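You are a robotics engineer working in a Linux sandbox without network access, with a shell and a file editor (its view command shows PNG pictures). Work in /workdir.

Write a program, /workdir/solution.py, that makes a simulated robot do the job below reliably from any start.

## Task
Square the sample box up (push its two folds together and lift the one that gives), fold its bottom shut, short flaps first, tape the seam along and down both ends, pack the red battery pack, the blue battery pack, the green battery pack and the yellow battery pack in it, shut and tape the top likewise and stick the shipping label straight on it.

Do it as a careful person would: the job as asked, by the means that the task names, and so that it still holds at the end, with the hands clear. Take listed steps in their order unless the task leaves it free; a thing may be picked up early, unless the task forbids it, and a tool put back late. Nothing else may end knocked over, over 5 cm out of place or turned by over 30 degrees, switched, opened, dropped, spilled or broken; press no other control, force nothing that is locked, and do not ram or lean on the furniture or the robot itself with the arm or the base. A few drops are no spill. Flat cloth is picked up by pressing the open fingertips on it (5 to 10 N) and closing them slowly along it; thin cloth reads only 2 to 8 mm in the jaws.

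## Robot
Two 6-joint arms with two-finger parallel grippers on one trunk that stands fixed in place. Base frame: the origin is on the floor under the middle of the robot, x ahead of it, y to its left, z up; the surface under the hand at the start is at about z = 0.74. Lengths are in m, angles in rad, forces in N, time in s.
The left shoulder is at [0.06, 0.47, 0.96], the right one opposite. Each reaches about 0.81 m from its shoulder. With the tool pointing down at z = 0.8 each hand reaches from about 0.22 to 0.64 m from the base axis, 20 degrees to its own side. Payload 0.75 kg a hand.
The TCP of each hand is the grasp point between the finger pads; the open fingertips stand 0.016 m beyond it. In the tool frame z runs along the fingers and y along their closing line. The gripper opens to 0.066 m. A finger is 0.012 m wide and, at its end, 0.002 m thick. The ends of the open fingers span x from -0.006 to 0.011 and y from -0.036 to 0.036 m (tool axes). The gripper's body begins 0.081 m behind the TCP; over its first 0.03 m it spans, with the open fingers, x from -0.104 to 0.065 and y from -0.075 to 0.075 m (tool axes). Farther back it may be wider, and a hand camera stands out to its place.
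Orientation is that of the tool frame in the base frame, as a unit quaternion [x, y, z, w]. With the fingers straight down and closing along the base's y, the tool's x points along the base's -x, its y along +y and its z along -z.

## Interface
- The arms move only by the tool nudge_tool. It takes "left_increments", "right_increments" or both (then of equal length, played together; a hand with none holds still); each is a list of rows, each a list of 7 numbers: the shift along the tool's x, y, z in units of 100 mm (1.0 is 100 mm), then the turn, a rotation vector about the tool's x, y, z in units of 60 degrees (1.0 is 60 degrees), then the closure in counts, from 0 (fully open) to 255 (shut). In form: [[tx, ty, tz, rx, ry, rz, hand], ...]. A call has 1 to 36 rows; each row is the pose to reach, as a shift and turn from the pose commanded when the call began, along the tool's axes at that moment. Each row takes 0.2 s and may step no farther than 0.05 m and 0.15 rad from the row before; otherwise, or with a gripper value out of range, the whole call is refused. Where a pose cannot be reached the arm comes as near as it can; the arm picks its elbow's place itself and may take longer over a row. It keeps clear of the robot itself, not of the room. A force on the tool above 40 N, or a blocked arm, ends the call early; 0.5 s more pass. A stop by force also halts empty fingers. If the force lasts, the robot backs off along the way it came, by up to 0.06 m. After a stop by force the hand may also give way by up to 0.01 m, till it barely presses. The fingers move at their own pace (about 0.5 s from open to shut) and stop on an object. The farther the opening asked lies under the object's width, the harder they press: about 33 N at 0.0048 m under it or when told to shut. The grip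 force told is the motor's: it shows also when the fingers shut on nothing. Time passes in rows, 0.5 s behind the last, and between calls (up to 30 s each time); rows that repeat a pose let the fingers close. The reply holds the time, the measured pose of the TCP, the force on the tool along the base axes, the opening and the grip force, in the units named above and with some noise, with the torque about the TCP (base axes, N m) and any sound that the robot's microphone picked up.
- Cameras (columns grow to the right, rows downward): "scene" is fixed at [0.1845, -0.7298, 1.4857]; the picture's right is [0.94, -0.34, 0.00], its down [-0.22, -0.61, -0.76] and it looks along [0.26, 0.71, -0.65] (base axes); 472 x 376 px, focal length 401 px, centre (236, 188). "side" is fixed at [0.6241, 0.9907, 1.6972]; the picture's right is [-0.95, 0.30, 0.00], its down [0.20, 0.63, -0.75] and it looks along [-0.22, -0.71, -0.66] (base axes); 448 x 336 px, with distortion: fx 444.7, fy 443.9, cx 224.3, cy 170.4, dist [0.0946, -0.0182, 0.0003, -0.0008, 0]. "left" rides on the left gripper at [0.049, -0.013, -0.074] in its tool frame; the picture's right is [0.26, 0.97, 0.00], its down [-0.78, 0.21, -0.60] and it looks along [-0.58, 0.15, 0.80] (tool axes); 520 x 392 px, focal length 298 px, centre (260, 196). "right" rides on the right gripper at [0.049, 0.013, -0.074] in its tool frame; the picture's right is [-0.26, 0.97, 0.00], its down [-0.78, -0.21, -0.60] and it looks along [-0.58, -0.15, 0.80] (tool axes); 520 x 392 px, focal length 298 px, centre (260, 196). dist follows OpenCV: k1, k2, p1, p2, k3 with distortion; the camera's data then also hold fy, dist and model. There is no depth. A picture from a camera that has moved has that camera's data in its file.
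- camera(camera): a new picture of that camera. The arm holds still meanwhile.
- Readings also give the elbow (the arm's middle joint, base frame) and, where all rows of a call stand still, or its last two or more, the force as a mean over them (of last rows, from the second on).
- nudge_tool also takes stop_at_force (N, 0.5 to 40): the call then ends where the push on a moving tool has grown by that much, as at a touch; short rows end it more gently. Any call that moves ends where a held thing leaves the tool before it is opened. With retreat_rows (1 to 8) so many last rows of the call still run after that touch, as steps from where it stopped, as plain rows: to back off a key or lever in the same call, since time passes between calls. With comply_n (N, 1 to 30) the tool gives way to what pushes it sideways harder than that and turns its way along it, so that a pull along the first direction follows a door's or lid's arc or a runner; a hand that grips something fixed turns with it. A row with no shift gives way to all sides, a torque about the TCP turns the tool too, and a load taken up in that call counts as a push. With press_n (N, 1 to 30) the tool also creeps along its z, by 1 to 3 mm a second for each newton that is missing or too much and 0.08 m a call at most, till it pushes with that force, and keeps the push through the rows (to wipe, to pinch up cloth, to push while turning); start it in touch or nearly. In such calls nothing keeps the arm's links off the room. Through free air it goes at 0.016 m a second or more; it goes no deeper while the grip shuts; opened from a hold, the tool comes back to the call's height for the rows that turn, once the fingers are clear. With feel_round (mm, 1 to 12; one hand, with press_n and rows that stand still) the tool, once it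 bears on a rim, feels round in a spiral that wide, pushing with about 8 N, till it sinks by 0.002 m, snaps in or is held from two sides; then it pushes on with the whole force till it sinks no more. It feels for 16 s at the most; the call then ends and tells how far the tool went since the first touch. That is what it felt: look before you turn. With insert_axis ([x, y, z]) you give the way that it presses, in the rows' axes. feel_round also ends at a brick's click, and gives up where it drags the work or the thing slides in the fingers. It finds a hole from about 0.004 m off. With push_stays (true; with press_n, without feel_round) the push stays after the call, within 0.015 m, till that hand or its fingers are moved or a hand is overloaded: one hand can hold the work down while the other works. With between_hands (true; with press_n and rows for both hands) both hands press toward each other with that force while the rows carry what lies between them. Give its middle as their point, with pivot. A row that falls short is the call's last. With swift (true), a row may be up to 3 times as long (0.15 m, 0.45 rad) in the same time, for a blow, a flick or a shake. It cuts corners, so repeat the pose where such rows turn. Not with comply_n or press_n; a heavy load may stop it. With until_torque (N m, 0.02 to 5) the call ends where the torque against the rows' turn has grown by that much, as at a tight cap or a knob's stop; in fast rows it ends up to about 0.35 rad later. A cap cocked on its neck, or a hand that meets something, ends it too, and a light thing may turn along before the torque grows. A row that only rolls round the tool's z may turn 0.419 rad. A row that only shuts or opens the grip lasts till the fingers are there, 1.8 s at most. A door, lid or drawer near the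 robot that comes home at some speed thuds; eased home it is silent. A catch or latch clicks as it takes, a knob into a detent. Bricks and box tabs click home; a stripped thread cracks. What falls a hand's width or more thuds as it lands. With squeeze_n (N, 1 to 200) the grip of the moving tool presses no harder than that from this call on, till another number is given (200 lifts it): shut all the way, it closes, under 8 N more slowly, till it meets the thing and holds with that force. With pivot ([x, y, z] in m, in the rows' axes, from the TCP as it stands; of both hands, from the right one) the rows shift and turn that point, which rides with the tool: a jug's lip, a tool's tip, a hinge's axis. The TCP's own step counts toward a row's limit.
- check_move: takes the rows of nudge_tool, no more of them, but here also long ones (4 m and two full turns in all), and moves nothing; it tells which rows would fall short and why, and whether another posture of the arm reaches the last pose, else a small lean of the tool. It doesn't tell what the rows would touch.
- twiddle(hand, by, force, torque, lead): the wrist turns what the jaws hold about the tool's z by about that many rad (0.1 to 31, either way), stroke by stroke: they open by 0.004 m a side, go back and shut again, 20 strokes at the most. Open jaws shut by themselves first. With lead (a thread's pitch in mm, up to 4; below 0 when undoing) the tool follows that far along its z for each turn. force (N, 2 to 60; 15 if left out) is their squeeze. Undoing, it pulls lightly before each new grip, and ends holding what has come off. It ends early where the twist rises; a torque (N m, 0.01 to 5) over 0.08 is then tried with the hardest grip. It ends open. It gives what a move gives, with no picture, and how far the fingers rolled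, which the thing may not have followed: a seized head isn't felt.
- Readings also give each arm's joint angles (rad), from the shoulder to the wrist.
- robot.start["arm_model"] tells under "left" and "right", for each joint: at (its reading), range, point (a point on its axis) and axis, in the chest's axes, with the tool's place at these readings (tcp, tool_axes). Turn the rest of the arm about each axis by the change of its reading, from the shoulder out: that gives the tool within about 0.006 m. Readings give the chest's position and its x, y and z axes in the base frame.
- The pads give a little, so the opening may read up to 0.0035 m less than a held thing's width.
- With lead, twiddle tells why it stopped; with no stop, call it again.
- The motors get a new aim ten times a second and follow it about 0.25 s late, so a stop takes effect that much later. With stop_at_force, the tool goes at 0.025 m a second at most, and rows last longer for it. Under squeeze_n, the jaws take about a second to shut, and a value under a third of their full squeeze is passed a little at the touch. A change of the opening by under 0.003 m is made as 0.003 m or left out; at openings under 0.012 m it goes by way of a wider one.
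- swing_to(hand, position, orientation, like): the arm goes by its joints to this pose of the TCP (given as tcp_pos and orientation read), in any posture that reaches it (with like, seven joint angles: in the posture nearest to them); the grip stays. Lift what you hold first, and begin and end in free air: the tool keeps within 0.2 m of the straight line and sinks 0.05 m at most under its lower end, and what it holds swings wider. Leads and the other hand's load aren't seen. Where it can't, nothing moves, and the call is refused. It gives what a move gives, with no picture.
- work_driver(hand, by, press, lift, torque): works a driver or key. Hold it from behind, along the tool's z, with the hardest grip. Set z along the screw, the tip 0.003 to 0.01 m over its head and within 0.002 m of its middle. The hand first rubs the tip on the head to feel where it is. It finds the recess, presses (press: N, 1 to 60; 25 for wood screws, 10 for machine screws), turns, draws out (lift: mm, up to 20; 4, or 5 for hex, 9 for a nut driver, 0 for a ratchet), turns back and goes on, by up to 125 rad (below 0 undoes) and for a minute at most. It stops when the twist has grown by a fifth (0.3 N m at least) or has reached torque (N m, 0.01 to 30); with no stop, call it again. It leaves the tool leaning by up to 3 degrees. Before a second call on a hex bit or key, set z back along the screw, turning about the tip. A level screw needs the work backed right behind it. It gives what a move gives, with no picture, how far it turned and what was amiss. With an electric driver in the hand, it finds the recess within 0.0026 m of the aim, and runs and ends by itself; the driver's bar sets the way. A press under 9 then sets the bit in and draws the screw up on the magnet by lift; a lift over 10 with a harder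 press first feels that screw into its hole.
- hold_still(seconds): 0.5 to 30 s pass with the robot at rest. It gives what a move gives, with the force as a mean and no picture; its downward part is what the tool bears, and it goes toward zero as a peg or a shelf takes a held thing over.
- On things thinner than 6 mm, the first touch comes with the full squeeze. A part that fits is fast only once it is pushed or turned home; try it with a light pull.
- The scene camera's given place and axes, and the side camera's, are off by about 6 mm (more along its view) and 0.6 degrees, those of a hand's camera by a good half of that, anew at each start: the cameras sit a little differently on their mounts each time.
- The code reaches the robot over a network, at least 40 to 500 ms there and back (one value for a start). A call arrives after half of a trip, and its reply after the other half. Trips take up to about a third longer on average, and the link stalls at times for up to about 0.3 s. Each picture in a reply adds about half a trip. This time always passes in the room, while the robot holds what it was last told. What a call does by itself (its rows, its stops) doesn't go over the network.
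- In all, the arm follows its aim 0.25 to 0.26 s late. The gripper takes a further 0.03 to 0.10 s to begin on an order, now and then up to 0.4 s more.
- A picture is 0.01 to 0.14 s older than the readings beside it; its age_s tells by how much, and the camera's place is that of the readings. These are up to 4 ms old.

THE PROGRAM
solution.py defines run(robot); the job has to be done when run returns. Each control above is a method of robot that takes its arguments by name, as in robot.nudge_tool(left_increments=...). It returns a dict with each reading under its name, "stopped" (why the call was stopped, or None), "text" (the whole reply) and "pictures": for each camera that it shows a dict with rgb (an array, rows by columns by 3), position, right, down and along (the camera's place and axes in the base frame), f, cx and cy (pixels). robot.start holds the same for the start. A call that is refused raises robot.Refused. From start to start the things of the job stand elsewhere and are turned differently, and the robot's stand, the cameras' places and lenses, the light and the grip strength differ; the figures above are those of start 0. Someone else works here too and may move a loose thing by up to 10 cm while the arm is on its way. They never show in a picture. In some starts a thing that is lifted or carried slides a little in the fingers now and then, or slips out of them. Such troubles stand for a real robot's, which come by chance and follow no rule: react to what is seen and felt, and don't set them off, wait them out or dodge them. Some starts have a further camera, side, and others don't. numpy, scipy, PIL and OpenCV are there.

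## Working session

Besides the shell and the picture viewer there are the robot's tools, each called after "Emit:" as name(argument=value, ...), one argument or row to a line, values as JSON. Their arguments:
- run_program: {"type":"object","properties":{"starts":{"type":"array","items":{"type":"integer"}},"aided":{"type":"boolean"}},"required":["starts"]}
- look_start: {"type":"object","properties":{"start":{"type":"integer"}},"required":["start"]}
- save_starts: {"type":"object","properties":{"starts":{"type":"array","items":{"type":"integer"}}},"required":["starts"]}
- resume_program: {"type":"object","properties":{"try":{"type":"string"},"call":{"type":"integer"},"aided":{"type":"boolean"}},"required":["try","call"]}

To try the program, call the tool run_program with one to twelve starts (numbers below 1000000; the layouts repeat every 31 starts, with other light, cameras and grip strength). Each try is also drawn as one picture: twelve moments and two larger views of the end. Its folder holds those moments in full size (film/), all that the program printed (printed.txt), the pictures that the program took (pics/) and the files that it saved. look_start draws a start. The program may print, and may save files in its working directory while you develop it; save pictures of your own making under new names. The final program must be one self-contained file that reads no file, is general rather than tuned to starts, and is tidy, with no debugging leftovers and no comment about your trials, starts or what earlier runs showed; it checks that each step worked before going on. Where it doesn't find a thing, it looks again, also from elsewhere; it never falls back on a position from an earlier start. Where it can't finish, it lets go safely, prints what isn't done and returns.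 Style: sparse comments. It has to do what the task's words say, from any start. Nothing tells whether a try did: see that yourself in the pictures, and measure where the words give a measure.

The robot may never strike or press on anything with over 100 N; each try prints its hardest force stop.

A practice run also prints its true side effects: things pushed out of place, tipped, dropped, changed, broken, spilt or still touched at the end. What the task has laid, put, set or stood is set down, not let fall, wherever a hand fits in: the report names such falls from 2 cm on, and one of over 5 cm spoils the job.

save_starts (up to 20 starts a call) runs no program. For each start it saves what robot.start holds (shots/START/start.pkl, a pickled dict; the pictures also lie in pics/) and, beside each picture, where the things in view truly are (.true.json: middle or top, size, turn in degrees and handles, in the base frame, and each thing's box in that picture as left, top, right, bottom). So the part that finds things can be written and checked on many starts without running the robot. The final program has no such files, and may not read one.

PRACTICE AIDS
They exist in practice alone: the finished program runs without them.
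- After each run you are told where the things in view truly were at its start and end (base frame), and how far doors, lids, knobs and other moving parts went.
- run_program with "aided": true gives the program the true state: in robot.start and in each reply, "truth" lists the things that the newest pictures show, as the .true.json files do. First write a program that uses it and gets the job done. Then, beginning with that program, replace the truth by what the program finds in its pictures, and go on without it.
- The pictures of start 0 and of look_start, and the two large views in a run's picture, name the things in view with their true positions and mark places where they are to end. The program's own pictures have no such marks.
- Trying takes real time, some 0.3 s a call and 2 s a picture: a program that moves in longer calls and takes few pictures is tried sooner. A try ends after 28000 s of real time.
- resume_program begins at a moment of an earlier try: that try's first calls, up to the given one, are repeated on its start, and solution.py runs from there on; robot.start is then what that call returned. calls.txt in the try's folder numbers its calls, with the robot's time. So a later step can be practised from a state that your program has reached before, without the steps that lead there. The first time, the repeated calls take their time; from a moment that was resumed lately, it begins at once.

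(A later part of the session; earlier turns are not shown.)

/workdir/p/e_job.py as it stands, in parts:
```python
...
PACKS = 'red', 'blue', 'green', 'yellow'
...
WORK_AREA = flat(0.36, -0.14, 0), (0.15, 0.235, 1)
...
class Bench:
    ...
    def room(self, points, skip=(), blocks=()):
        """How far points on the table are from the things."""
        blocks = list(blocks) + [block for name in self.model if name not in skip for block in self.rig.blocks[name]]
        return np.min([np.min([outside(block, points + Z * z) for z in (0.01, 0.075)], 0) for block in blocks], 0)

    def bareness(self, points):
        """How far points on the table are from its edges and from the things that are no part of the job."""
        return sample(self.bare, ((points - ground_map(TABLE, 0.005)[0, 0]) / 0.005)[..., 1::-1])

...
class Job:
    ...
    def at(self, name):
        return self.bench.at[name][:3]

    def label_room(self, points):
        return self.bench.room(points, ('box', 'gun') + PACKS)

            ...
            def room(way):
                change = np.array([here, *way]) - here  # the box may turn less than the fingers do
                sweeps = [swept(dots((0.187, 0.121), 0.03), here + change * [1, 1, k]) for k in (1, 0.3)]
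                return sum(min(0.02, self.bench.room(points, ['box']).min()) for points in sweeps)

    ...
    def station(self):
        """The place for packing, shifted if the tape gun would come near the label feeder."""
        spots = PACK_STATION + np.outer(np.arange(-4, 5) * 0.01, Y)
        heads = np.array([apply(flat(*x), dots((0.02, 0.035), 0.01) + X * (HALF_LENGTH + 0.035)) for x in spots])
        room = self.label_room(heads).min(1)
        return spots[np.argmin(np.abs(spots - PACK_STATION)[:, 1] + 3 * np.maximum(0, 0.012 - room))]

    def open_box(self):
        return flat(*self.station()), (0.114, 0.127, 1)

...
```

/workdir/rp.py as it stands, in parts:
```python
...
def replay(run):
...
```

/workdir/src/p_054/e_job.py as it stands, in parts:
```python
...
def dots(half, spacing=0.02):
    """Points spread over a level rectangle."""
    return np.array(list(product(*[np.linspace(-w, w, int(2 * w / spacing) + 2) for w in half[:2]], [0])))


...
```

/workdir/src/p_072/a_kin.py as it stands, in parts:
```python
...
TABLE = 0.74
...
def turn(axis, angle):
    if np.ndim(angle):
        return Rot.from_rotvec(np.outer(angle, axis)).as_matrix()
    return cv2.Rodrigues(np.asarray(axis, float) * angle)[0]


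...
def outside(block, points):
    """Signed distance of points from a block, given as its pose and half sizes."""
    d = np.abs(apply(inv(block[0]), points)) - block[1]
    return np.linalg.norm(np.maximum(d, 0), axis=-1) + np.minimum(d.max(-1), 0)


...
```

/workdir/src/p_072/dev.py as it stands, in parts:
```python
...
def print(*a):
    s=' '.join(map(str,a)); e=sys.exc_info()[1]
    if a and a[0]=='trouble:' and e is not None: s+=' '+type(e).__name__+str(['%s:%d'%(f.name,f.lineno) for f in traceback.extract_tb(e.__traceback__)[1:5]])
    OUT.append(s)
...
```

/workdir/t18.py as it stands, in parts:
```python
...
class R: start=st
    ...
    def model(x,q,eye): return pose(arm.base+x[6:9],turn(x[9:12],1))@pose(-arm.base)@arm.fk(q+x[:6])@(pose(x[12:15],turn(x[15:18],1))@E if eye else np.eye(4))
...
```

```bash
cd /workdir; sed -n 498,600p p/e_job.py; grep -n "berth" p/e_job.py; cat t86.py; cat t85.py
```

```text
    def find_box(self):
        """Tells apart what the last action was expected to bring about and the state before it."""
        self.bench.find('box', *self.expected, (self.bench.model['box'], self.bench.at['box']))
        self.expected = []

    def flaps(self):
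        return np.degrees(self.bench.at['box'][5:])

    def expect(self, long=None, short=None):
        x = self.bench.at['box'].copy()
        for k, angle in ((5, long), (7, short)):
            if angle is not None:
                x[k:k + 2] = rad(angle)
        self.expected = [(self.bench.model['box'], x)]

    def rim(self):
        """The middle of the upright box at the height of the long flaps' hinges, its length and its width axis."""
        B = self.bench.place('box')
        return B[:3, 3] + Z * Carton.RIM, B[:3, 0], B[:3, 1]

    def bring_box(self):
        def room_to_bend(x):
            return self.label_room(apply(flat(*x), dots((0.24, 0.121)) - 0.05 * X)).min()

        goal = FLAT_STATION + Y * np.clip(self.at('gun')[1] + 0.46, -0.06, 0)
        goal[0] -= np.clip(0.02 - room_to_bend(goal), 0, 0.015)
        for attempt in range(6):
            self.find_box()
            here = self.at('box')
            spare = min(here[0] - 0.19 * np.cos(here[2]) - 0.338, room_to_bend(here) - 0.004)
            if (np.abs(here - goal) < [0.014, 0.018, 0.26 + 0.03 * attempt]).all() and spare > -0.003 * attempt:
                return
            beyond = goal + (goal - here) * [0.04, 0.08, 0] + Z * np.clip(goal[2] - here[2], -0.2, 0.2)
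            ways = [[here + (beyond - here) * share, beyond]
                    for share in ([0.5, 0.5, 0.5], [0.9, 0.1, 0.9], [0.1, 0.9, 0.1], [0.9, 0.1, 0.1], [0.3, 0.3, 0.9])]
            if np.hypot(*(goal - here)[:2]) < 0.15 * abs(goal[2] - here[2]):  # it turns only while it slides
                ways = [[(here + beyond) / 2 + 0.045 * k * Y, beyond] for k in (1, -1)]

            def room(way):
                change = np.array([here, *way]) - here  # the box may turn less than the fingers do
                sweeps = [swept(dots((0.187, 0.121), 0.03), here + change * [1, 1, k]) for k in (1, 0.3)]
                return sum(min(0.02, self.bench.room(points, ['box']).min()) for points in sweeps)

            self.drag('box', max(ways, key=room))
        raise Trouble('the flat box does not come to its place')

    def choices(self, paths):
        return {h: self.rig.choose(h, paths[h], None, ('box', OTHER[h])) for h in HANDS}

    def both(self, paths, grips):
        """Brings both hands to the starts of their paths, each given as a list of choices; tells which were taken."""
        rig = self.rig
        for checked in (False, True):
            chosen = self.choices(paths)
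            if rig.room('left', chosen['left'][1])[0] < min(0.04, rig.room('left', chosen['left'][1], skip=['right'])[0]):
                rig.park('right')
            for h, grip in zip(HANDS, grips):
                rig.go(h, chosen[h][1], grip)
            if checked or self.confirm_box(HANDS):
                return {h: chosen[h][0] for h in HANDS}

    def confirm_box(self, hands):
        """Checks that the box is still there; tells whether the hands could see that without moving."""
        if any(self.bench.unmoved('box', h) for h in hands):
            return True
        before = self.at('box')
        self.bench.find('box', hands=hands)
        if (np.abs(self.at('box') - before) > [0.005, 0.005, 0.04]).any():
            raise Trouble('the box has been moved')
        return False

    def square(self):
        for attempt in range(5):
            x = self.bench.at['box']
            if -9 < np.degrees(x[4]) < 3.5 + attempt:
                return
            if x[4] > rad(80):
                self.bench.note('box', FlatCarton(), np.r_[x[:3], FlatCarton.REST])
                if np.abs(x[:2] - FLAT_STATION[:2]).max() > 0.07 or attempt > 1:
                    self.bring_box()
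            self.bend_box()
        raise Trouble('the box is not square')

    def bend_box(self):
        """The left hand stops one fold; the right pushes the other up, then holds the box bent past square."""
        rig, x = self.rig, self.bench.at['box']
        s, first = turn(Z, x[2]) @ X, 90 - np.degrees(x[4])
        c = np.r_[x[:2], TABLE] - s * Carton.WIDE * np.sin(x[4])

        def stop(d, z):
            return tip(c + s * (d - Carton.LONG) + Z * z, lean(s, 35), -s, TIP - 0.001 * Y)

        def fold(angle):
            return c + s * (Carton.LONG + 0.15 * np.cos(rad(angle))) + Z * (Carton.BOARD + 0.15 * np.sin(rad(angle)))

        def prod(angle, out=0.0, z=0.0):
            depth = np.interp(angle, [12, 35], [0.0005, 0.013])
            return tip(fold(angle) + s * out + Z * z, lean(-s, 20), -s, TIP - 0.033 * Y - depth * Z)

        def pushed(angle, force):
            return prod(angle), force * unit(c - Carton.LONG * s + Z * Carton.BOARD - fold(angle))

149:        self.packed, self.expected, self.berth = [], [], None
158:                    if self.berth is not None:
159:                        self.slide_box(self.berth)
669:        rig, self.berth, plans = self.rig, None, []
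736:        self.berth = station
1000:        """The box has no berth any more once a strip lies on it."""
1001:        if self.berth is not None and (gap(flat(*self.at('box')), flat(*self.berth)) > [0.022, 0.09]).any():
1002:            self.slide_box(self.berth)
1003:        if self.berth is not None or not self.sealed():
1067:        self.berth = None
exec(open('rp.py').read().split("if __name__=='__main__'")[0])
job=replay('072_start320'); rig=job.rig
print([n for n in PACKS if job.in_the_way(n)], job.station())
for n in PACKS: print(n,[len(job.table_spots(n,h)) for h in HANDS],[len(job.table_spots(n,h,False)) for h in HANDS])
G=ground_map(TABLE,0.005); im=cv2.cvtColor(np.clip(job.bench.bare*6000,0,255).astype(np.uint8),cv2.COLOR_GRAY2BGR)
for n in rig.blocks:
    if n in job.bench.at:
        for b in rig.blocks[n]: im[outside(b,G+0.01*Z)<0]=(0,0,255) if n in PACKS else (0,160,0)
im[np.abs(outside(WORK_AREA,G))<0.003]=(255,0,0)
print(G[0,0],G[-1,-1]); cv2.imwrite('v/a.png',cv2.resize(im,None,fx=2.5,fy=2.5,interpolation=0))
exec(open('rp.py').read().split("if __name__=='__main__'")[0])
job=replay('072_start313'); rig=job.rig
def ap(self,name,option,q):
    h,path=option[:2]; arm=rig.arm[h]; print(name,h,'cost',option[2],option[3:] if len(option)==4 else option[-1],sys._getframe(1).f_code.co_name)
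    Q=arm.track(q,path)
    for T,qq in list(zip(path,Q))[:4]:
        c,r=arm.balls(qq,0.066); d=[(outside(b,c[0])-r) for b in rig.blocks['label']]
        print(T[:3,3].round(3),'z',T[:3,2].round(2),'y',T[:3,1].round(2),'x',T[:3,0].round(2),qq.round(2),[(int(e.argmin()),round(e.min()*1000)) for e in d])
    raise SystemExit
Job.approach=ap
job.tidy(job.in_the_way)
```

View /workdir/v/b.png

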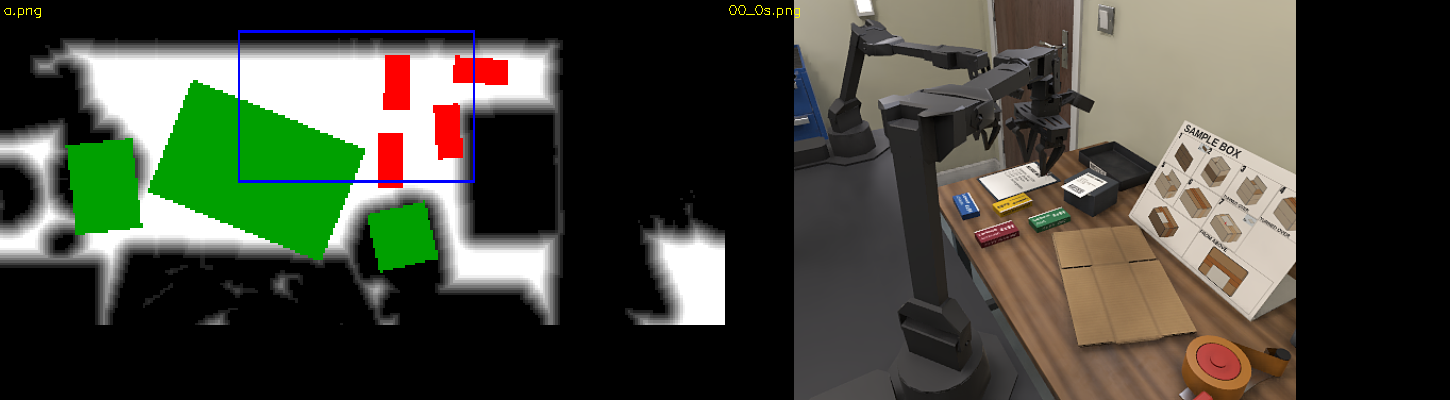

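```bash
cd /workdir; grep -n "def station" -A22 p/e_job.py | head -60; sed -n 728,790p p/e_job.py; cat > t87.py <<'E'
exec(open('rp.py').read().split("if __name__=='__main__'")[0])
job=replay('072_start320'); rig=job.rig; bench=job.bench
print(job.station(), job.open_box(), {n:job.at(n).round(3) for n in PACKS})
for name in PACKS:
  h='left'; here=job.at(name)
  spots = np.array(list(product(np.arange(0.23, 0.62, 0.01), np.arange(0.1, 0.45, 0.01), np.arange(6) * np.pi / 6)))
  middles = spots * [1, 1, 0] + Z * TABLE
  body, fingers = (local @ turn(Z, spots[:, 2]).transpose(0, 2, 1) + middles[:, None] for local in (dots(bench.model[name].half), dots((0.008, 0.04), 1)))
  R=np.array([bench.room(body, [name], [WORK_AREA]).min(1), bench.bareness(body).min(1) - 0.003, bench.room(fingers, [name]).min(1), bench.bareness(fingers).min(1), outside(job.open_box(), middles)-0.09+0.003, job.label_room(middles)-0.067, 0.573-np.linalg.norm((middles - rig.arm[h].base)[..., :2], axis=-1)])
  for k in np.argsort(-R.min(0))[:5]: print(name,spots[k].round(2),(R[:,k]*1000).round())
E
python3 t87.py 2>&1 | tail -24 | cut -c1-300
```

```text
724:    def station(self):
725-        """The place for packing, shifted if the tape gun would come near the label feeder."""
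726-        spots = PACK_STATION + np.outer(np.arange(-4, 5) * 0.01, Y)
727-        heads = np.array([apply(flat(*x), dots((0.02, 0.035), 0.01) + X * (HALF_LENGTH + 0.035)) for x in spots])
728-        room = self.label_room(heads).min(1)
729-        return spots[np.argmin(np.abs(spots - PACK_STATION)[:, 1] + 3 * np.maximum(0, 0.012 - room))]
730-
731-    def open_box(self):
732-        return flat(*self.station()), (0.114, 0.127, 1)
733-
734-    def slide_box(self, station):
735-        """Slides and turns the standing box by one long flap."""
736-        self.berth = station
737-        for _ in range(4):
738-            top, a, b = self.rim()
739-            here, model, x = self.at('box'), self.bench.model['box'], self.bench.at['box']
740-            goal = np.r_[station[:2], here[2] + wrap(station[2] - here[2] - 0.7, np.pi) + 0.7]
741-            if (np.abs(here - goal) < [0.008, 0.012, 0.06]).all():
742-                return
743-            holds = []
744-            for (side, angle), k in product(zip((b, -b), self.flaps()), (1, -1)):
745-                T = tip(top + side * 0.0768 - lean(side, angle) * 0.05, lean(side, angle * 0.8), k * side)
746-                holds.append((T, 3 * rad(abs(angle))))
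        room = self.label_room(heads).min(1)
        return spots[np.argmin(np.abs(spots - PACK_STATION)[:, 1] + 3 * np.maximum(0, 0.012 - room))]

    def open_box(self):
        return flat(*self.station()), (0.114, 0.127, 1)

    def slide_box(self, station):
        """Slides and turns the standing box by one long flap."""
        self.berth = station
        for _ in range(4):
            top, a, b = self.rim()
            here, model, x = self.at('box'), self.bench.model['box'], self.bench.at['box']
            goal = np.r_[station[:2], here[2] + wrap(station[2] - here[2] - 0.7, np.pi) + 0.7]
            if (np.abs(here - goal) < [0.008, 0.012, 0.06]).all():
                return
            holds = []
            for (side, angle), k in product(zip((b, -b), self.flaps()), (1, -1)):
                T = tip(top + side * 0.0768 - lean(side, angle) * 0.05, lean(side, angle * 0.8), k * side)
                holds.append((T, 3 * rad(abs(angle))))
            self.expected = [(model, np.r_[station, x[3:] if abs(goal[2] - station[2]) < 1 else x[[3, 4, 6, 5, 8, 7]]]),
                             (model, np.r_[(here + goal) / 2, x[3:]])]
            way = np.linspace(here, goal, 5)[1:]
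            if abs(goal[2] - here[2]) > 0.3:
                way[:3, 0] -= np.clip(0.165 - self.label_room(way * [1, 1, 0] + Z * TABLE).min(), 0, 0.03)
            if self.slide('box', holds, way, 110 if self.flaps()[:2].max() < 25 else 160) is None:
                break
            self.find_box()
        raise Trouble('the box does not come to its place')

    def fold_short_flaps(self):
        for attempt in range(4):
            if self.flaps()[2:].min() > 87 - attempt:
                return
            self.bend_short_flaps()
        raise Trouble('a short flap stands up again')

    def bend_short_flaps(self):
        """Both are held bent far in, so that they stay down."""
        rig = self.rig
        top, a, b = self.rim()
        top, first = top - Z * (Carton.RIM - Carton.LOW_RIM), np.clip(self.flaps()[2:].min() - 5, 0, 80)
        ends = {self.nearer(top + a): a, OTHER[self.nearer(top + a)]: -a}

        def press(h, angle, way=None):
            e, radius, (flip, more) = ends[h], np.interp(angle, [60, 130], [0.055, 0.042]), way or taken[h]
            n = e * np.cos(rad(angle)) + Z * np.sin(rad(angle))
            z = lean(-e, np.interp(angle, [95, 145], [20, 4]))
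            if e[0] > 0.7:
                z = a * np.tan(rad(np.interp(angle, [0, 90, 130], [8, 0, -3]))) - Z
                z = z - SIDE[h] * b * np.tan(rad(more + np.interp(angle, [0, 60, 130], [32, 24, 14])))
            p = top + e * 0.1118 + (Z * np.cos(rad(angle)) - e * np.sin(rad(angle))) * radius + n * 0.003
            return tip(p, z, flip * a), -n * 0.16 / radius

        def outside_flap(h, z, way=None):
            T, force = press(h, first, way)
            return shift(T, Z * z - 0.015 * unit(force))

        ways = list(product((1, -1), (0, 4)))
        paths = {h: [[outside_flap(h, 0.03 + first / 1500, way), outside_flap(h, 0, way)]
                     + [press(h, angle, way)[0] for angle in np.linspace(first, 152, 6)] for way in ways] for h in HANDS}
        taken = {h: ways[k] for h, k in self.both(paths, (SHUT, SHUT)).items()}
        self.expect(short=90)
        rig.follow({h: outside_flap(h, 0) for h in HANDS})
[0.365  0.015  0.0349] (array([[ 0.9994, -0.0349,  0.    ,  0.365 ],
       [ 0.0349,  0.9994,  0.    ,  0.015 ],
       [ 0.    ,  0.    ,  1.    ,  0.74  ],
       [ 0.    ,  0.    ,  0.    ,  1.    ]]), (0.114, 0.127, 1)) {'red': array([ 0.314, -0.059, -0.016]), 'blue': array([0.289, 0.108, 1.493]), 'green': array([ 0.468, -0.074,  0.001]), 'yellow': array([0.41 , 0.043, 0.078])}
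red [0.29 0.23 0.  ] [ 41.   8.  27.   2.   3. 282. 241.]
red [0.32 0.23 0.  ] [ 41.   3.  29.   0.   2. 260. 219.]
red [0.31 0.24 0.  ] [ 51.   2.  39.   0.  13. 274. 233.]
red [0.32 0.24 0.  ] [ 51.   2.  39.   0.  12. 267. 226.]
red [0.31 0.23 0.  ] [ 41.  12.  29.   0.   3. 267. 226.]
blue [0.29 0.23 0.  ] [109.   8. 137.   2.   3. 282. 241.]
blue [0.32 0.23 0.  ] [109.   3. 128.   0.   2. 260. 219.]
blue [0.31 0.24 0.  ] [119.   2. 140.   0.  13. 274. 233.]
blue [0.32 0.24 0.  ] [119.   2. 138.   0.  12. 267. 226.]
blue [0.31 0.23 0.  ] [109.  12. 130.   0.   3. 267. 226.]
green [0.29 0.23 0.  ] [ 41.   8.  27.   2.   3. 282. 241.]
green [0.32 0.23 0.  ] [ 41.   3.  29.   0.   2. 260. 219.]
green [0.31 0.24 0.  ] [ 51.   2.  39.   0.  13. 274. 233.]
green [0.32 0.24 0.  ] [ 51.   2.  39.   0.  12. 267. 226.]
green [0.31 0.23 0.  ] [ 41.  12.  29.   0.   3. 267. 226.]
yellow [0.29 0.23 0.  ] [ 41.   8.  27.   2.   3. 282. 241.]
yellow [0.32 0.23 0.  ] [ 41.   3.  29.   0.   2. 260. 219.]
yellow [0.31 0.24 0.  ] [ 51.   2.  39.   0.  13. 274. 233.]
yellow [0.32 0.24 0.  ] [ 51.   2.  39.   0.  12. 267. 226.]
yellow [0.31 0.23 0.  ] [ 41.  12.  29.   0.   3. 267. 226.]
```

```bash
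cd /workdir; ls runs | grep 072 | head -20; for s in 311 318; do d=runs/072_start$s; ls $d; cat $d/printed.txt | cut -c1-220; grep -n -i "left the\|stop" $d/calls.txt | tail -5 | cut -c1-200; tail -3 $d/calls.txt | cut -c1-200; ls $d/pics | tail -5; done; grep -n "class Label" -A60 p/c_see.py | head -90
```

```text
072_start310
072_start311
072_start312
072_start313
072_start314
072_start315
072_start316
072_start317
072_start318
072_start319
072_start320
072_start321
calls.txt
film
film.png
pics
printed.txt
solution.py
trouble: stopped in row 7 (left hand): the held thing left the tool; the commanded pose is now the measured one
trouble: the label is not on the box
trouble: stopped in row 8 (left hand): the held thing left the tool; the commanded pose is now the measured one
trouble: the label is not to be seen
trouble: the label is not to be seen
trouble: the label is not to be seen
not done: stick the label on
1406 2821.0 s nudge_tool
1407 2821.8 s nudge_tool
1408 2822.6 s nudge_tool
975_right.png
978_left.json
978_left.png
990_left.json
990_left.png
calls.txt
film
film.png
pics
printed.txt
solution.py
trouble: stopped in row 6 (left hand): the held thing left the tool; the commanded pose is now the measured one
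trouble: the label is not on the box
trouble: the label is not on the box
trouble: stopped in row 3 (left hand): the held thing left the tool; the commanded pose is now the measured one
trouble: the label is not to be seen
trouble: the right hand cannot get to its work
not done: stick the label on
1310 2879.8 s nudge_tool
1311 2880.7 s nudge_tool
1312 2881.6 s nudge_tool
991_right.png
994_right.json
994_right.png
997_right.json
997_right.png
288:class Label(Slab):
289-    """The label on its feeder, with its near end overhanging."""
290-    twist, enough, play = rad(50), 0.68, 0.014
291-
292-    def __init__(self, height=0.075):
293-        super().__init__('white', (0.114, 0.076, 0.0005), height)
294-
295-    def likeness(self, views, x):
296-        """A larger sheet is white beyond its edges, too."""
297-        around = dots(self.half + 0.008, 0.008)
298-        white = shaded(views, 'white', apply(self.place(x), around[(np.abs(around) > self.half + 0.007).any(1)]))
299-        return super().likeness(views, x) * np.interp(white.sum() / (len(white) + 1), [0.25, 0.45], [1, 0])
300-
301-    def bulk(self, x):
302-        return self.blocks(x) + [(flat(*x[:3]) @ pose([0.026, 0, 0.0375]), (0.059, 0.06, 0.0375))]
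303-
304-
305-class LeaningLabel(Label):
306-    """The label tipped over the near edge of its feeder. Further parameter: its slope."""
307-    spread = np.array([0.01, 0.01, 0.1, 0.01, 0.15])
308-    bulk = Solid.bulk
309-
310-    def __init__(self, on_feeder):
311-        super().__init__()
312-        self.edge = flat(*on_feeder[:3], TABLE + self.height) @ pose(-0.033 * X)
313-
314-    def place(self, x):
315-        return super().place(x) @ pose([0, 0, 0], turn(Y, -x[4]))
316-
317-    def fit(self, views, x, span):
318-        guesses = [(self.edge @ pose([0, 0, 0], turn(Y, -slope)) @ pose(-d * X), slope)
319-                   for slope, d in product(rad([30, 42, 54, 66, 78]), (0.005, 0.015, 0.025))]
320-        fits = [self.refine(views, np.r_[plan(T), T[2, 3] - self.edge[2, 3], slope]) for T, slope in guesses]
321-        return max(((x, score * (x[4] > 0.35)) for x, score in fits), key=lambda fit: fit[1])
322-
323-
324-class Carton(Solid):
325-    """The box on its side, on its end or upright. Further parameters: the skew, and the angles of the flaps at one
326-    end, inward from straight: the long ones at +y and -y, the short ones at +x and -x."""
327-    LONG, WIDE, BOARD, FLAP = 0.11, 0.075, 0.0036, 0.075
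328-    RIM, LOW_RIM = 0.0455, 0.0418
329-    spread = np.array([0.01, 0.01, 0.1, 0.001, 0.03, 0.1, 0.1, 0.1, 0.1])
330-    enough, glimpse = 0.3, 0.22
331-
332-    def __init__(self, stance, other_end=0):
333-        self.stance, self.other_end = stance, rad(other_end)
334-
335-    def place(self, x):
336-        height, R = {'side': (self.BOARD + self.WIDE * np.cos(x[4]), turn(X, np.pi / 2)),
337-                     'end': (self.BOARD + self.LONG, turn(Y, -np.pi / 2)),
338-                     'upright': (self.RIM + (self.BOARD / 2 if self.other_end else self.FLAP), None)}[self.stance]
339-        return flat(*x[:3], TABLE + x[3] + height) @ pose([0, 0, 0], R)
340-
341-    def blocks(self, x):
342-        B, out, t = self.place(x), [], self.BOARD / 2
343-        side = np.array([np.sin(x[4]), np.cos(x[4]), 0])
344-        across = np.cross(side, Z)
345-        walls = [(k * side * self.WIDE, k * Y, self.LONG, self.RIM) for k in (1, -1)]
346-        walls += [(k * X * self.LONG, k * across, self.WIDE, self.LOW_RIM) for k in (1, -1)]
347-        for (middle, normal, half, rim), angle in zip(walls, np.minimum(x[5:], rad(93))):
348-            W = B @ pose(middle + normal * t, frame(Z, normal))
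```

```bash
cd /workdir; for s in 311 318; do d=runs/072_start$s; ls $d/pics/*.png | sed 's/.*\///' | sort -n | tail -70 | tr '\n' ' '; echo; done; cat tools.py | head -30; grep -l "held thing left" runs/0[5-7]*/printed.txt runs/0[5-7]*/out.txt 2>/dev/null | head -40
```

```text
1242_left.png 1245_left.png 1248_left.png 1251_left.png 1254_left.png 1257_left.png 1261_right.png 1264_right.png 1267_right.png 1270_right.png 1273_right.png 1276_right.png 1279_right.png 1282_right.png 1285_right.png 1288_right.png 1292_right.png 1296_left.png 1299_left.png 1302_left.png 1307_left.png 1310_left.png 1313_left.png 1316_left.png 1319_left.png 1322_left.png 1325_left.png 1328_left.png 1331_left.png 1334_left.png 1337_left.png 1341_right.png 1344_right.png 1347_right.png 1350_right.png 1353_right.png 1357_right.png 1360_right.png 1363_right.png 1366_right.png 1369_right.png 1372_right.png 1376_left.png 1385_left.png 1388_right.png 1391_left.png 1394_left.png 1399_left.png 1402_left.png 1405_left.png 1408_left.png 1411_left.png 1414_left.png 1417_left.png 1420_left.png 1424_left.png 1427_left.png 1430_left.png 1434_right.png 1437_right.png 1440_right.png 1443_right.png 1446_right.png 1449_right.png 1452_right.png 1455_right.png 1458_right.png 1461_right.png 1464_right.png 1468_left.png 
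1118_right.png 1121_right.png 1124_right.png 1127_right.png 1130_right.png 1133_right.png 1136_right.png 1139_right.png 1142_right.png 1146_right.png 1149_right.png 1153_left.png 1162_left.png 1165_right.png 1168_left.png 1171_left.png 1179_left.png 1197_left.png 1200_right.png 1203_left.png 1206_left.png 1212_left.png 1215_left.png 1218_left.png 1221_left.png 1224_left.png 1227_left.png 1230_left.png 1233_left.png 1236_left.png 1239_left.png 1242_left.png 1246_right.png 1249_right.png 1252_right.png 1255_right.png 1258_right.png 1261_right.png 1264_right.png 1267_right.png 1270_right.png 1273_right.png 1277_right.png 1281_left.png 1290_left.png 1293_right.png 1296_left.png 1299_left.png 1304_left.png 1307_left.png 1310_left.png 1313_left.png 1316_left.png 1319_left.png 1322_left.png 1325_left.png 1328_left.png 1331_left.png 1335_left.png 1339_right.png 1342_right.png 1345_right.png 1348_right.png 1351_right.png 1354_right.png 1357_right.png 1360_right.png 1363_right.png 1366_right.png 1369_right.png 
import sys, cv2, numpy as np
def montage(paths, out, cols=3, scale=1.0, labels=None):
    ims=[cv2.imread(p) if isinstance(p,str) else p for p in paths]
    ims=[cv2.resize(i,None,fx=scale,fy=scale,interpolation=cv2.INTER_CUBIC if scale>1 else cv2.INTER_AREA) for i in ims]
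    h=max(i.shape[0] for i in ims); w=max(i.shape[1] for i in ims)
    rows=(len(ims)+cols-1)//cols
    M=np.zeros((rows*h,cols*w,3),np.uint8)
    for k,i in enumerate(ims):
        i=i.copy()
        l=labels[k] if labels else (paths[k].split('/')[-1] if isinstance(paths[k],str) else str(k))
        cv2.putText(i,l,(3,14),cv2.FONT_HERSHEY_SIMPLEX,0.45,(0,255,255),1)
        M[k//cols*h:k//cols*h+i.shape[0],k%cols*w:k%cols*w+i.shape[1]]=i
    cv2.imwrite(out,M)
if __name__=='__main__':
    montage(sys.argv[4:],sys.argv[1],int(sys.argv[2]),float(sys.argv[3]))
runs/051_start0/printed.txt
runs/051_start11/printed.txt
runs/051_start12/printed.txt
runs/052_start0/printed.txt
runs/052_start15/printed.txt
runs/052_start5/printed.txt
runs/054_start24/printed.txt
runs/054_start38/printed.txt
runs/054_start54/printed.txt
runs/061_start125/printed.txt
runs/061_start128/printed.txt
runs/061_start129/printed.txt
runs/061_start134/printed.txt
runs/067_start134/printed.txt
runs/068_start166/printed.txt
runs/068_start170/printed.txt
runs/068_start171/printed.txt
runs/068_start175/printed.txt
runs/068_start180/printed.txt
runs/070_start230/printed.txt
runs/070_start234/printed.txt
runs/070_start236/printed.txt
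runs/070_start239/printed.txt
runs/070_start240/printed.txt
runs/071_start180/printed.txt
runs/071_start182/printed.txt
runs/072_start310/printed.txt
runs/072_start311/printed.txt
runs/072_start312/printed.txt
runs/072_start314/printed.txt
runs/072_start317/printed.txt
runs/072_start318/printed.txt
runs/051_start0/out.txt
runs/051_start11/out.txt
runs/051_start12/out.txt
runs/052_start0/out.txt
runs/052_start15/out.txt
runs/052_start5/out.txt
runs/053_start17/out.txt
runs/053_start24/out.txt
```

```bash
cd /workdir; d=runs/072_start318/pics; ls $d/*.png | sed 's/.*\///' | sort -n | awk -F_ '$1>1060 && $1<1120' | tr '\n' ' '; echo;  ls runs/072_start311/pics/*.png | sed 's/.*\///' | sort -n | awk -F_ '$1>1130 && $1<1245' | tr '\n' ' '; echo; python3 tools.py v/a.png 4 0.8 $d/1153_left.png $d/1162_left.png $d/1165_right.png $d/1168_left.png $d/1171_left.png $d/1179_left.png $d/1197_left.png $d/1200_right.png $d/1203_left.png $d/1206_left.png $d/1212_left.png $d/1281_left.png; awk '$1>1040 && $1<1200' runs/072_start318/calls.txt | awk '{printf "%s:%s:%s ", $1,$2,substr($4,1,3)}' | cut -c1-2500
```

```text
1075_left.png 1078_left.png 1084_left.png 1087_left.png 1090_left.png 1093_left.png 1096_left.png 1099_left.png 1102_left.png 1105_left.png 1108_left.png 1111_left.png 1114_left.png 1118_right.png 
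1134_left.png 1137_left.png 1140_left.png 1143_left.png 1146_left.png 1149_left.png 1152_left.png 1155_left.png 1158_left.png 1161_left.png 1164_left.png 1168_right.png 1171_right.png 1175_right.png 1178_right.png 1181_right.png 1184_right.png 1187_right.png 1190_right.png 1193_right.png 1196_right.png 1199_right.png 1203_left.png 1212_left.png 1215_right.png 1218_left.png 1221_left.png 1227_left.png 1230_left.png 1233_left.png 1236_left.png 1239_left.png 1242_left.png 
1041:2284.2:cam 1042:2289.5:nud 1043:2290.8:nud 1044:2291.1:cam 1045:2293.7:nud 1046:2295.0:nud 1047:2295.2:cam 1048:2298.9:nud 1049:2303.1:nud 1050:2304.4:nud 1051:2304.6:cam 1052:2308.2:nud 1053:2309.6:nud 1054:2309.8:cam 1055:2315.0:nud 1056:2316.4:nud 1057:2316.7:cam 1058:2321.7:nud 1059:2323.1:nud 1060:2323.3:cam 1061:2328.8:nud 1062:2330.1:nud 1063:2330.3:cam 1064:2336.0:nud 1065:2337.3:nud 1066:2337.6:cam 1067:2344.8:nud 1068:2346.2:nud 1069:2346.4:cam 1070:2350.7:nud 1071:2352.0:nud 1072:2352.3:cam 1073:2354.5:nud 1074:2355.9:nud 1075:2356.1:cam 1076:2360.4:nud 1077:2361.7:nud 1078:2361.9:cam 1079:2365.6:nud 1080:2366.9:nud 1081:2367.1:cam 1082:2369.5:nud 1083:2391.2:nud 1084:2392.5:nud 1085:2392.7:cam 1086:2396.5:nud 1087:2398.6:nud 1088:2401.2:nud 1089:2402.5:nud 1090:2403.4:nud 1091:2404.3:nud 1092:2407.2:nud 1093:2408.6:nud 1094:2408.8:cam 1095:2413.0:nud 1096:2414.3:nud 1097:2414.6:cam 1098:2418.4:nud 1099:2419.7:nud 1100:2419.9:cam 1101:2423.1:nud 1102:2424.4:nud 1103:2424.6:cam 1104:2431.1:nud 1105:2433.8:nud 1106:2435.6:nud 1107:2436.5:nud 1108:2437.4:nud 1109:2438.4:nud 1110:2439.8:nud 1111:2440.0:cam 1112:2441.4:nud 1113:2442.6:nud 1114:2443.5:nud 1115:2444.6:nud 1116:2445.7:nud 1117:2446.8:nud 1118:2448.2:nud 1119:2450.2:nud 1120:2452.6:nud 1121:2454.8:nud 1122:2459.1:nud 1123:2460.0:swi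 1124:2461.4:nud 1125:2462.3:nud 1126:2463.3:nud 1127:2466.1:nud 1128:2467.5:nud 1129:2467.8:cam 1130:2472.0:nud 1131:2473.3:nud 1132:2473.5:cam 1133:2477.4:nud 1134:2478.7:nud 1135:2478.9:cam 1136:2484.3:nud 1137:2485.7:nud 1138:2485.9:cam 1139:2491.3:nud 1140:2495.2:nud 1141:2499.2:nud 1142:2500.6:nud 1143:2500.8:cam 1144:2503.2:nud 1145:2504.5:nud 1146:2504.8:cam 1147:2507.7:nud 1148:2508.9:nud 1149:2509.2:cam 1150:2511.7:nud 1151:2513.1:nud 1152:2513.3:cam 1153:2517.1:nud 1154:2518.5:nud 1155:2518.7:cam 1156:2521.8:nud 1157:2523.1:nud 1158:2523.4:cam 1159:2530.5:nud 1160:2531.9:nud 1161:2532.1:cam 1162:2534.1:nud 1163:2535.5:nud 1164:2535.7:cam 1165:2539.0:nud 1166:2540.3:nud 1167:2540.5:cam 1168:2545.8:nud 1169:2547.1:nud 1170:2547.4:cam 1171:2550.1:nud 1172:2551.4:nud 1173:2551.6:cam 1174:2555.3:nud 1175:2559.5:nud 1176:2560.8:nud 1177:2561.0:cam 1178:2564.6:nud 1179:2566.0:nud 1180:2566.2:cam 1181:2571.6:nud 1182:2573.0:nud 1183:2573.2:cam 1184:2578.3:nud 1185:2579.7:nud 1186:2579.9:cam 1187:2585.4:nud 1188:2586.7:nud 1189:2586.9:cam 1190:2592.6:nud 1191:2594.0:nud 1192:2594.2:cam 1193:2601.4:nud 1194:2602.8:nud 1195:2603.0:cam 1196:2607.2:nud 1197
```

View /workdir/v/a.png

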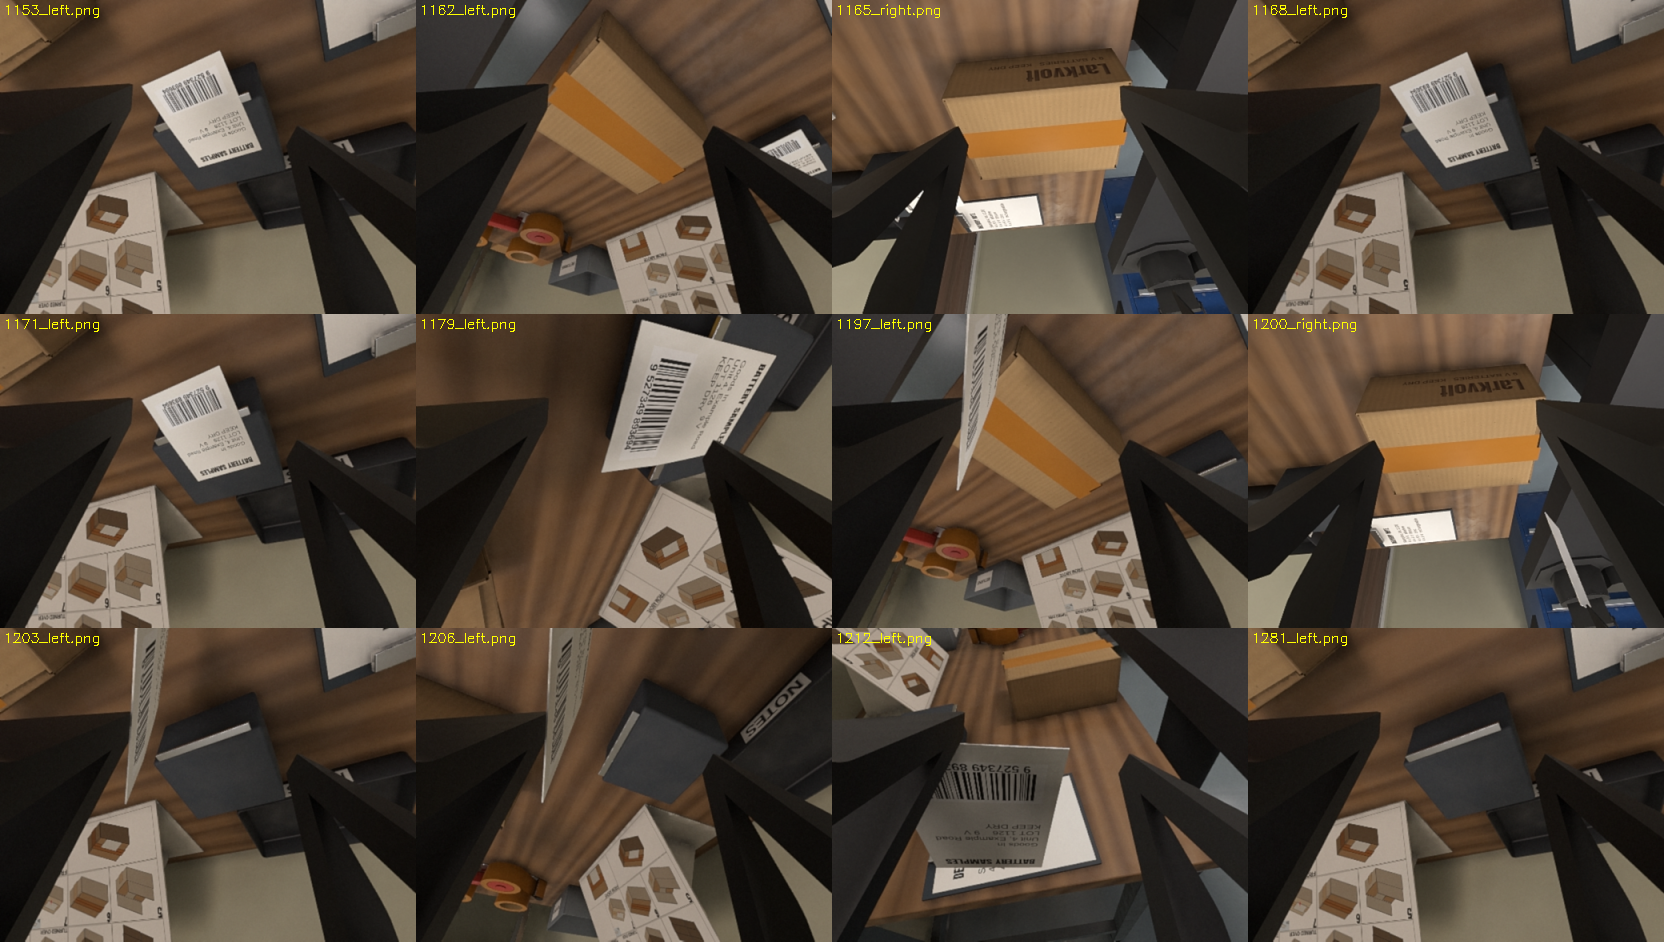

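```bash
cd /workdir; d=runs/072_start318/pics; ls $d/*.png | sed 's/.*\///' | sort -n | awk -F_ '$1>990 && $1<1090' | tr '\n' ' '; echo; grep -n swing runs/072_start318/calls.txt runs/072_start311/calls.txt | tr '\n' ' '; echo; ls runs/072_start311/pics/*.png | sed 's/.*\///' | sort -n | awk -F_ '$1>1040 && $1<1135' | tr '\n' ' '; cat $d/1179_left.json | head -c 600; echo; ls runs/072_start318/film
```

```text
991_right.png 994_right.png 997_right.png 1000_right.png 1003_right.png 1007_left.png 1016_left.png 1019_right.png 1022_left.png 1025_left.png 1034_left.png 1075_left.png 1078_left.png 1084_left.png 1087_left.png 
runs/072_start318/calls.txt:375:375 866.6 s swing_to runs/072_start318/calls.txt:805:805 1790.0 s swing_to runs/072_start318/calls.txt:1123:1123 2460.0 s swing_to runs/072_start311/calls.txt:545:545 1137.9 s swing_to runs/072_start311/calls.txt:939:939 1905.8 s swing_to runs/072_start311/calls.txt:1047:1047 2092.9 s swing_to 
1071_right.png 1080_left.png 1083_right.png 1086_left.png 1089_left.png 1097_left.png 1120_left.png 1123_right.png 1126_left.png 1129_left.png 1134_left.png {"position": [0.4686, 0.1683, 0.903], "right": [0.8004, 0.183, 0.5709], "down": [-0.2154, -0.8009, 0.5586], "along": [0.5595, -0.57, -0.6016], "f": 297.5, "cx": 260.0, "cy": 196.0, "age_s": 0.038}
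00_0s.png
01_51s.png
02_102s.png
03_258s.png
04_404s.png
05_650s.png
06_904s.png
07_1126s.png
08_1392s.png
09_1918s.png
10_2362s.png
11_2882s.png
```

```bash
cd /workdir; d=runs/072_start318/pics; e=runs/072_start311/pics; ls $e/*.png | sed 's/.*\///' | sort -n | awk -F_ '$1>940 && $1<1075' | tr '\n' ' '; python3 tools.py v/a.png 4 0.8 $d/1007_left.png $d/1025_left.png $d/1034_left.png $d/1075_left.png $d/1078_left.png $d/1084_left.png $d/1087_left.png $d/1090_left.png $e/1089_left.png $e/1097_left.png $e/1120_left.png $e/1123_right.png $e/1126_left.png $e/1129_left.png $e/1134_left.png $e/1203_left.png; echo;  awk '$1>1020 && $1<1150' runs/072_start311/calls.txt | awk '{printf "%s:%s:%s ", $1,$2,substr($4,1,1)}' | cut -c1-2500
```

```text
952_right.png 962_left.png 966_right.png 969_left.png 972_right.png 975_right.png 978_left.png 990_left.png 1010_left.png 1013_right.png 1016_left.png 1019_left.png 1027_left.png 1071_right.png 
1021:2056.9:n 1022:2058.1:n 1023:2058.2:c 1024:2063.2:n 1025:2065.8:n 1026:2067.3:n 1027:2068.1:n 1028:2069.0:n 1029:2069.8:n 1030:2071.1:n 1031:2071.2:c 1032:2072.4:n 1033:2073.4:n 1034:2074.2:n 1035:2074.9:n 1036:2075.9:n 1037:2076.7:n 1038:2077.5:n 1039:2078.5:n 1040:2079.5:n 1041:2080.3:n 1042:2081.5:n 1043:2083.9:n 1044:2085.9:n 1045:2087.9:n 1046:2092.1:n 1047:2092.9:s 1048:2094.2:n 1049:2095.0:n 1050:2095.8:n 1051:2098.6:n 1052:2099.8:n 1053:2099.9:c 1054:2103.9:n 1055:2105.1:n 1056:2105.2:c 1057:2108.4:n 1058:2109.6:n 1059:2109.7:c 1060:2114.8:n 1061:2115.9:n 1062:2116.0:c 1063:2121.4:n 1064:2125.2:n 1065:2129.0:n 1066:2130.2:n 1067:2130.3:c 1068:2132.6:n 1069:2133.8:n 1070:2133.8:c 1071:2136.6:n 1072:2137.8:n 1073:2137.9:c 1074:2140.1:n 1075:2141.3:n 1076:2141.4:c 1077:2145.0:n 1078:2146.2:n 1079:2146.3:c 1080:2149.2:n 1081:2150.3:n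 1082:2150.4:c 1083:2157.3:n 1084:2158.5:n 1085:2158.6:c 1086:2160.5:n 1087:2161.8:n 1088:2161.9:c 1089:2164.9:n 1090:2166.1:n 1091:2166.2:c 1092:2171.4:n 1093:2172.6:n 1094:2172.7:c 1095:2175.1:n 1096:2176.3:n 1097:2176.4:c 1098:2179.9:n 1099:2184.1:n 1100:2185.3:n 1101:2185.4:c 1102:2188.9:n 1103:2190.2:n 1104:2190.2:c 1105:2195.3:n 1106:2196.5:n 1107:2196.6:c 1108:2201.5:n 1109:2202.7:n 1110:2202.7:c 1111:2208.0:n 1112:2209.2:n 1113:2209.2:c 1114:2214.7:n 1115:2215.9:n 1116:2216.0:c 1117:2223.1:n 1118:2224.2:n 1119:2224.3:c 1120:2228.4:n 1121:2229.6:n 1122:2229.7:c 1123:2231.7:n 1124:2232.9:n 1125:2233.0:c 1126:2237.1:n 1127:2238.2:n 1128:2238.3:c 1129:2241.8:n 1130:2242.9:n 1131:2243.0:c 1132:2245.3:n 1133:2272.1:n 1134:2273.3:n 1135:2273.4:c 1136:2278.4:n 1137:2280.4:n 1138:2282.8:n 1139:2284.0:n 1140:2284.8:n 1141:2285.6:n 1142:2288.5:n 1143:2289.7:n 1144:2289.7:c 1145:2293.8:n 1146:2295.0:n 1147:2295.0:c 1148:2298.8:n 1149:2300.0:n 
```

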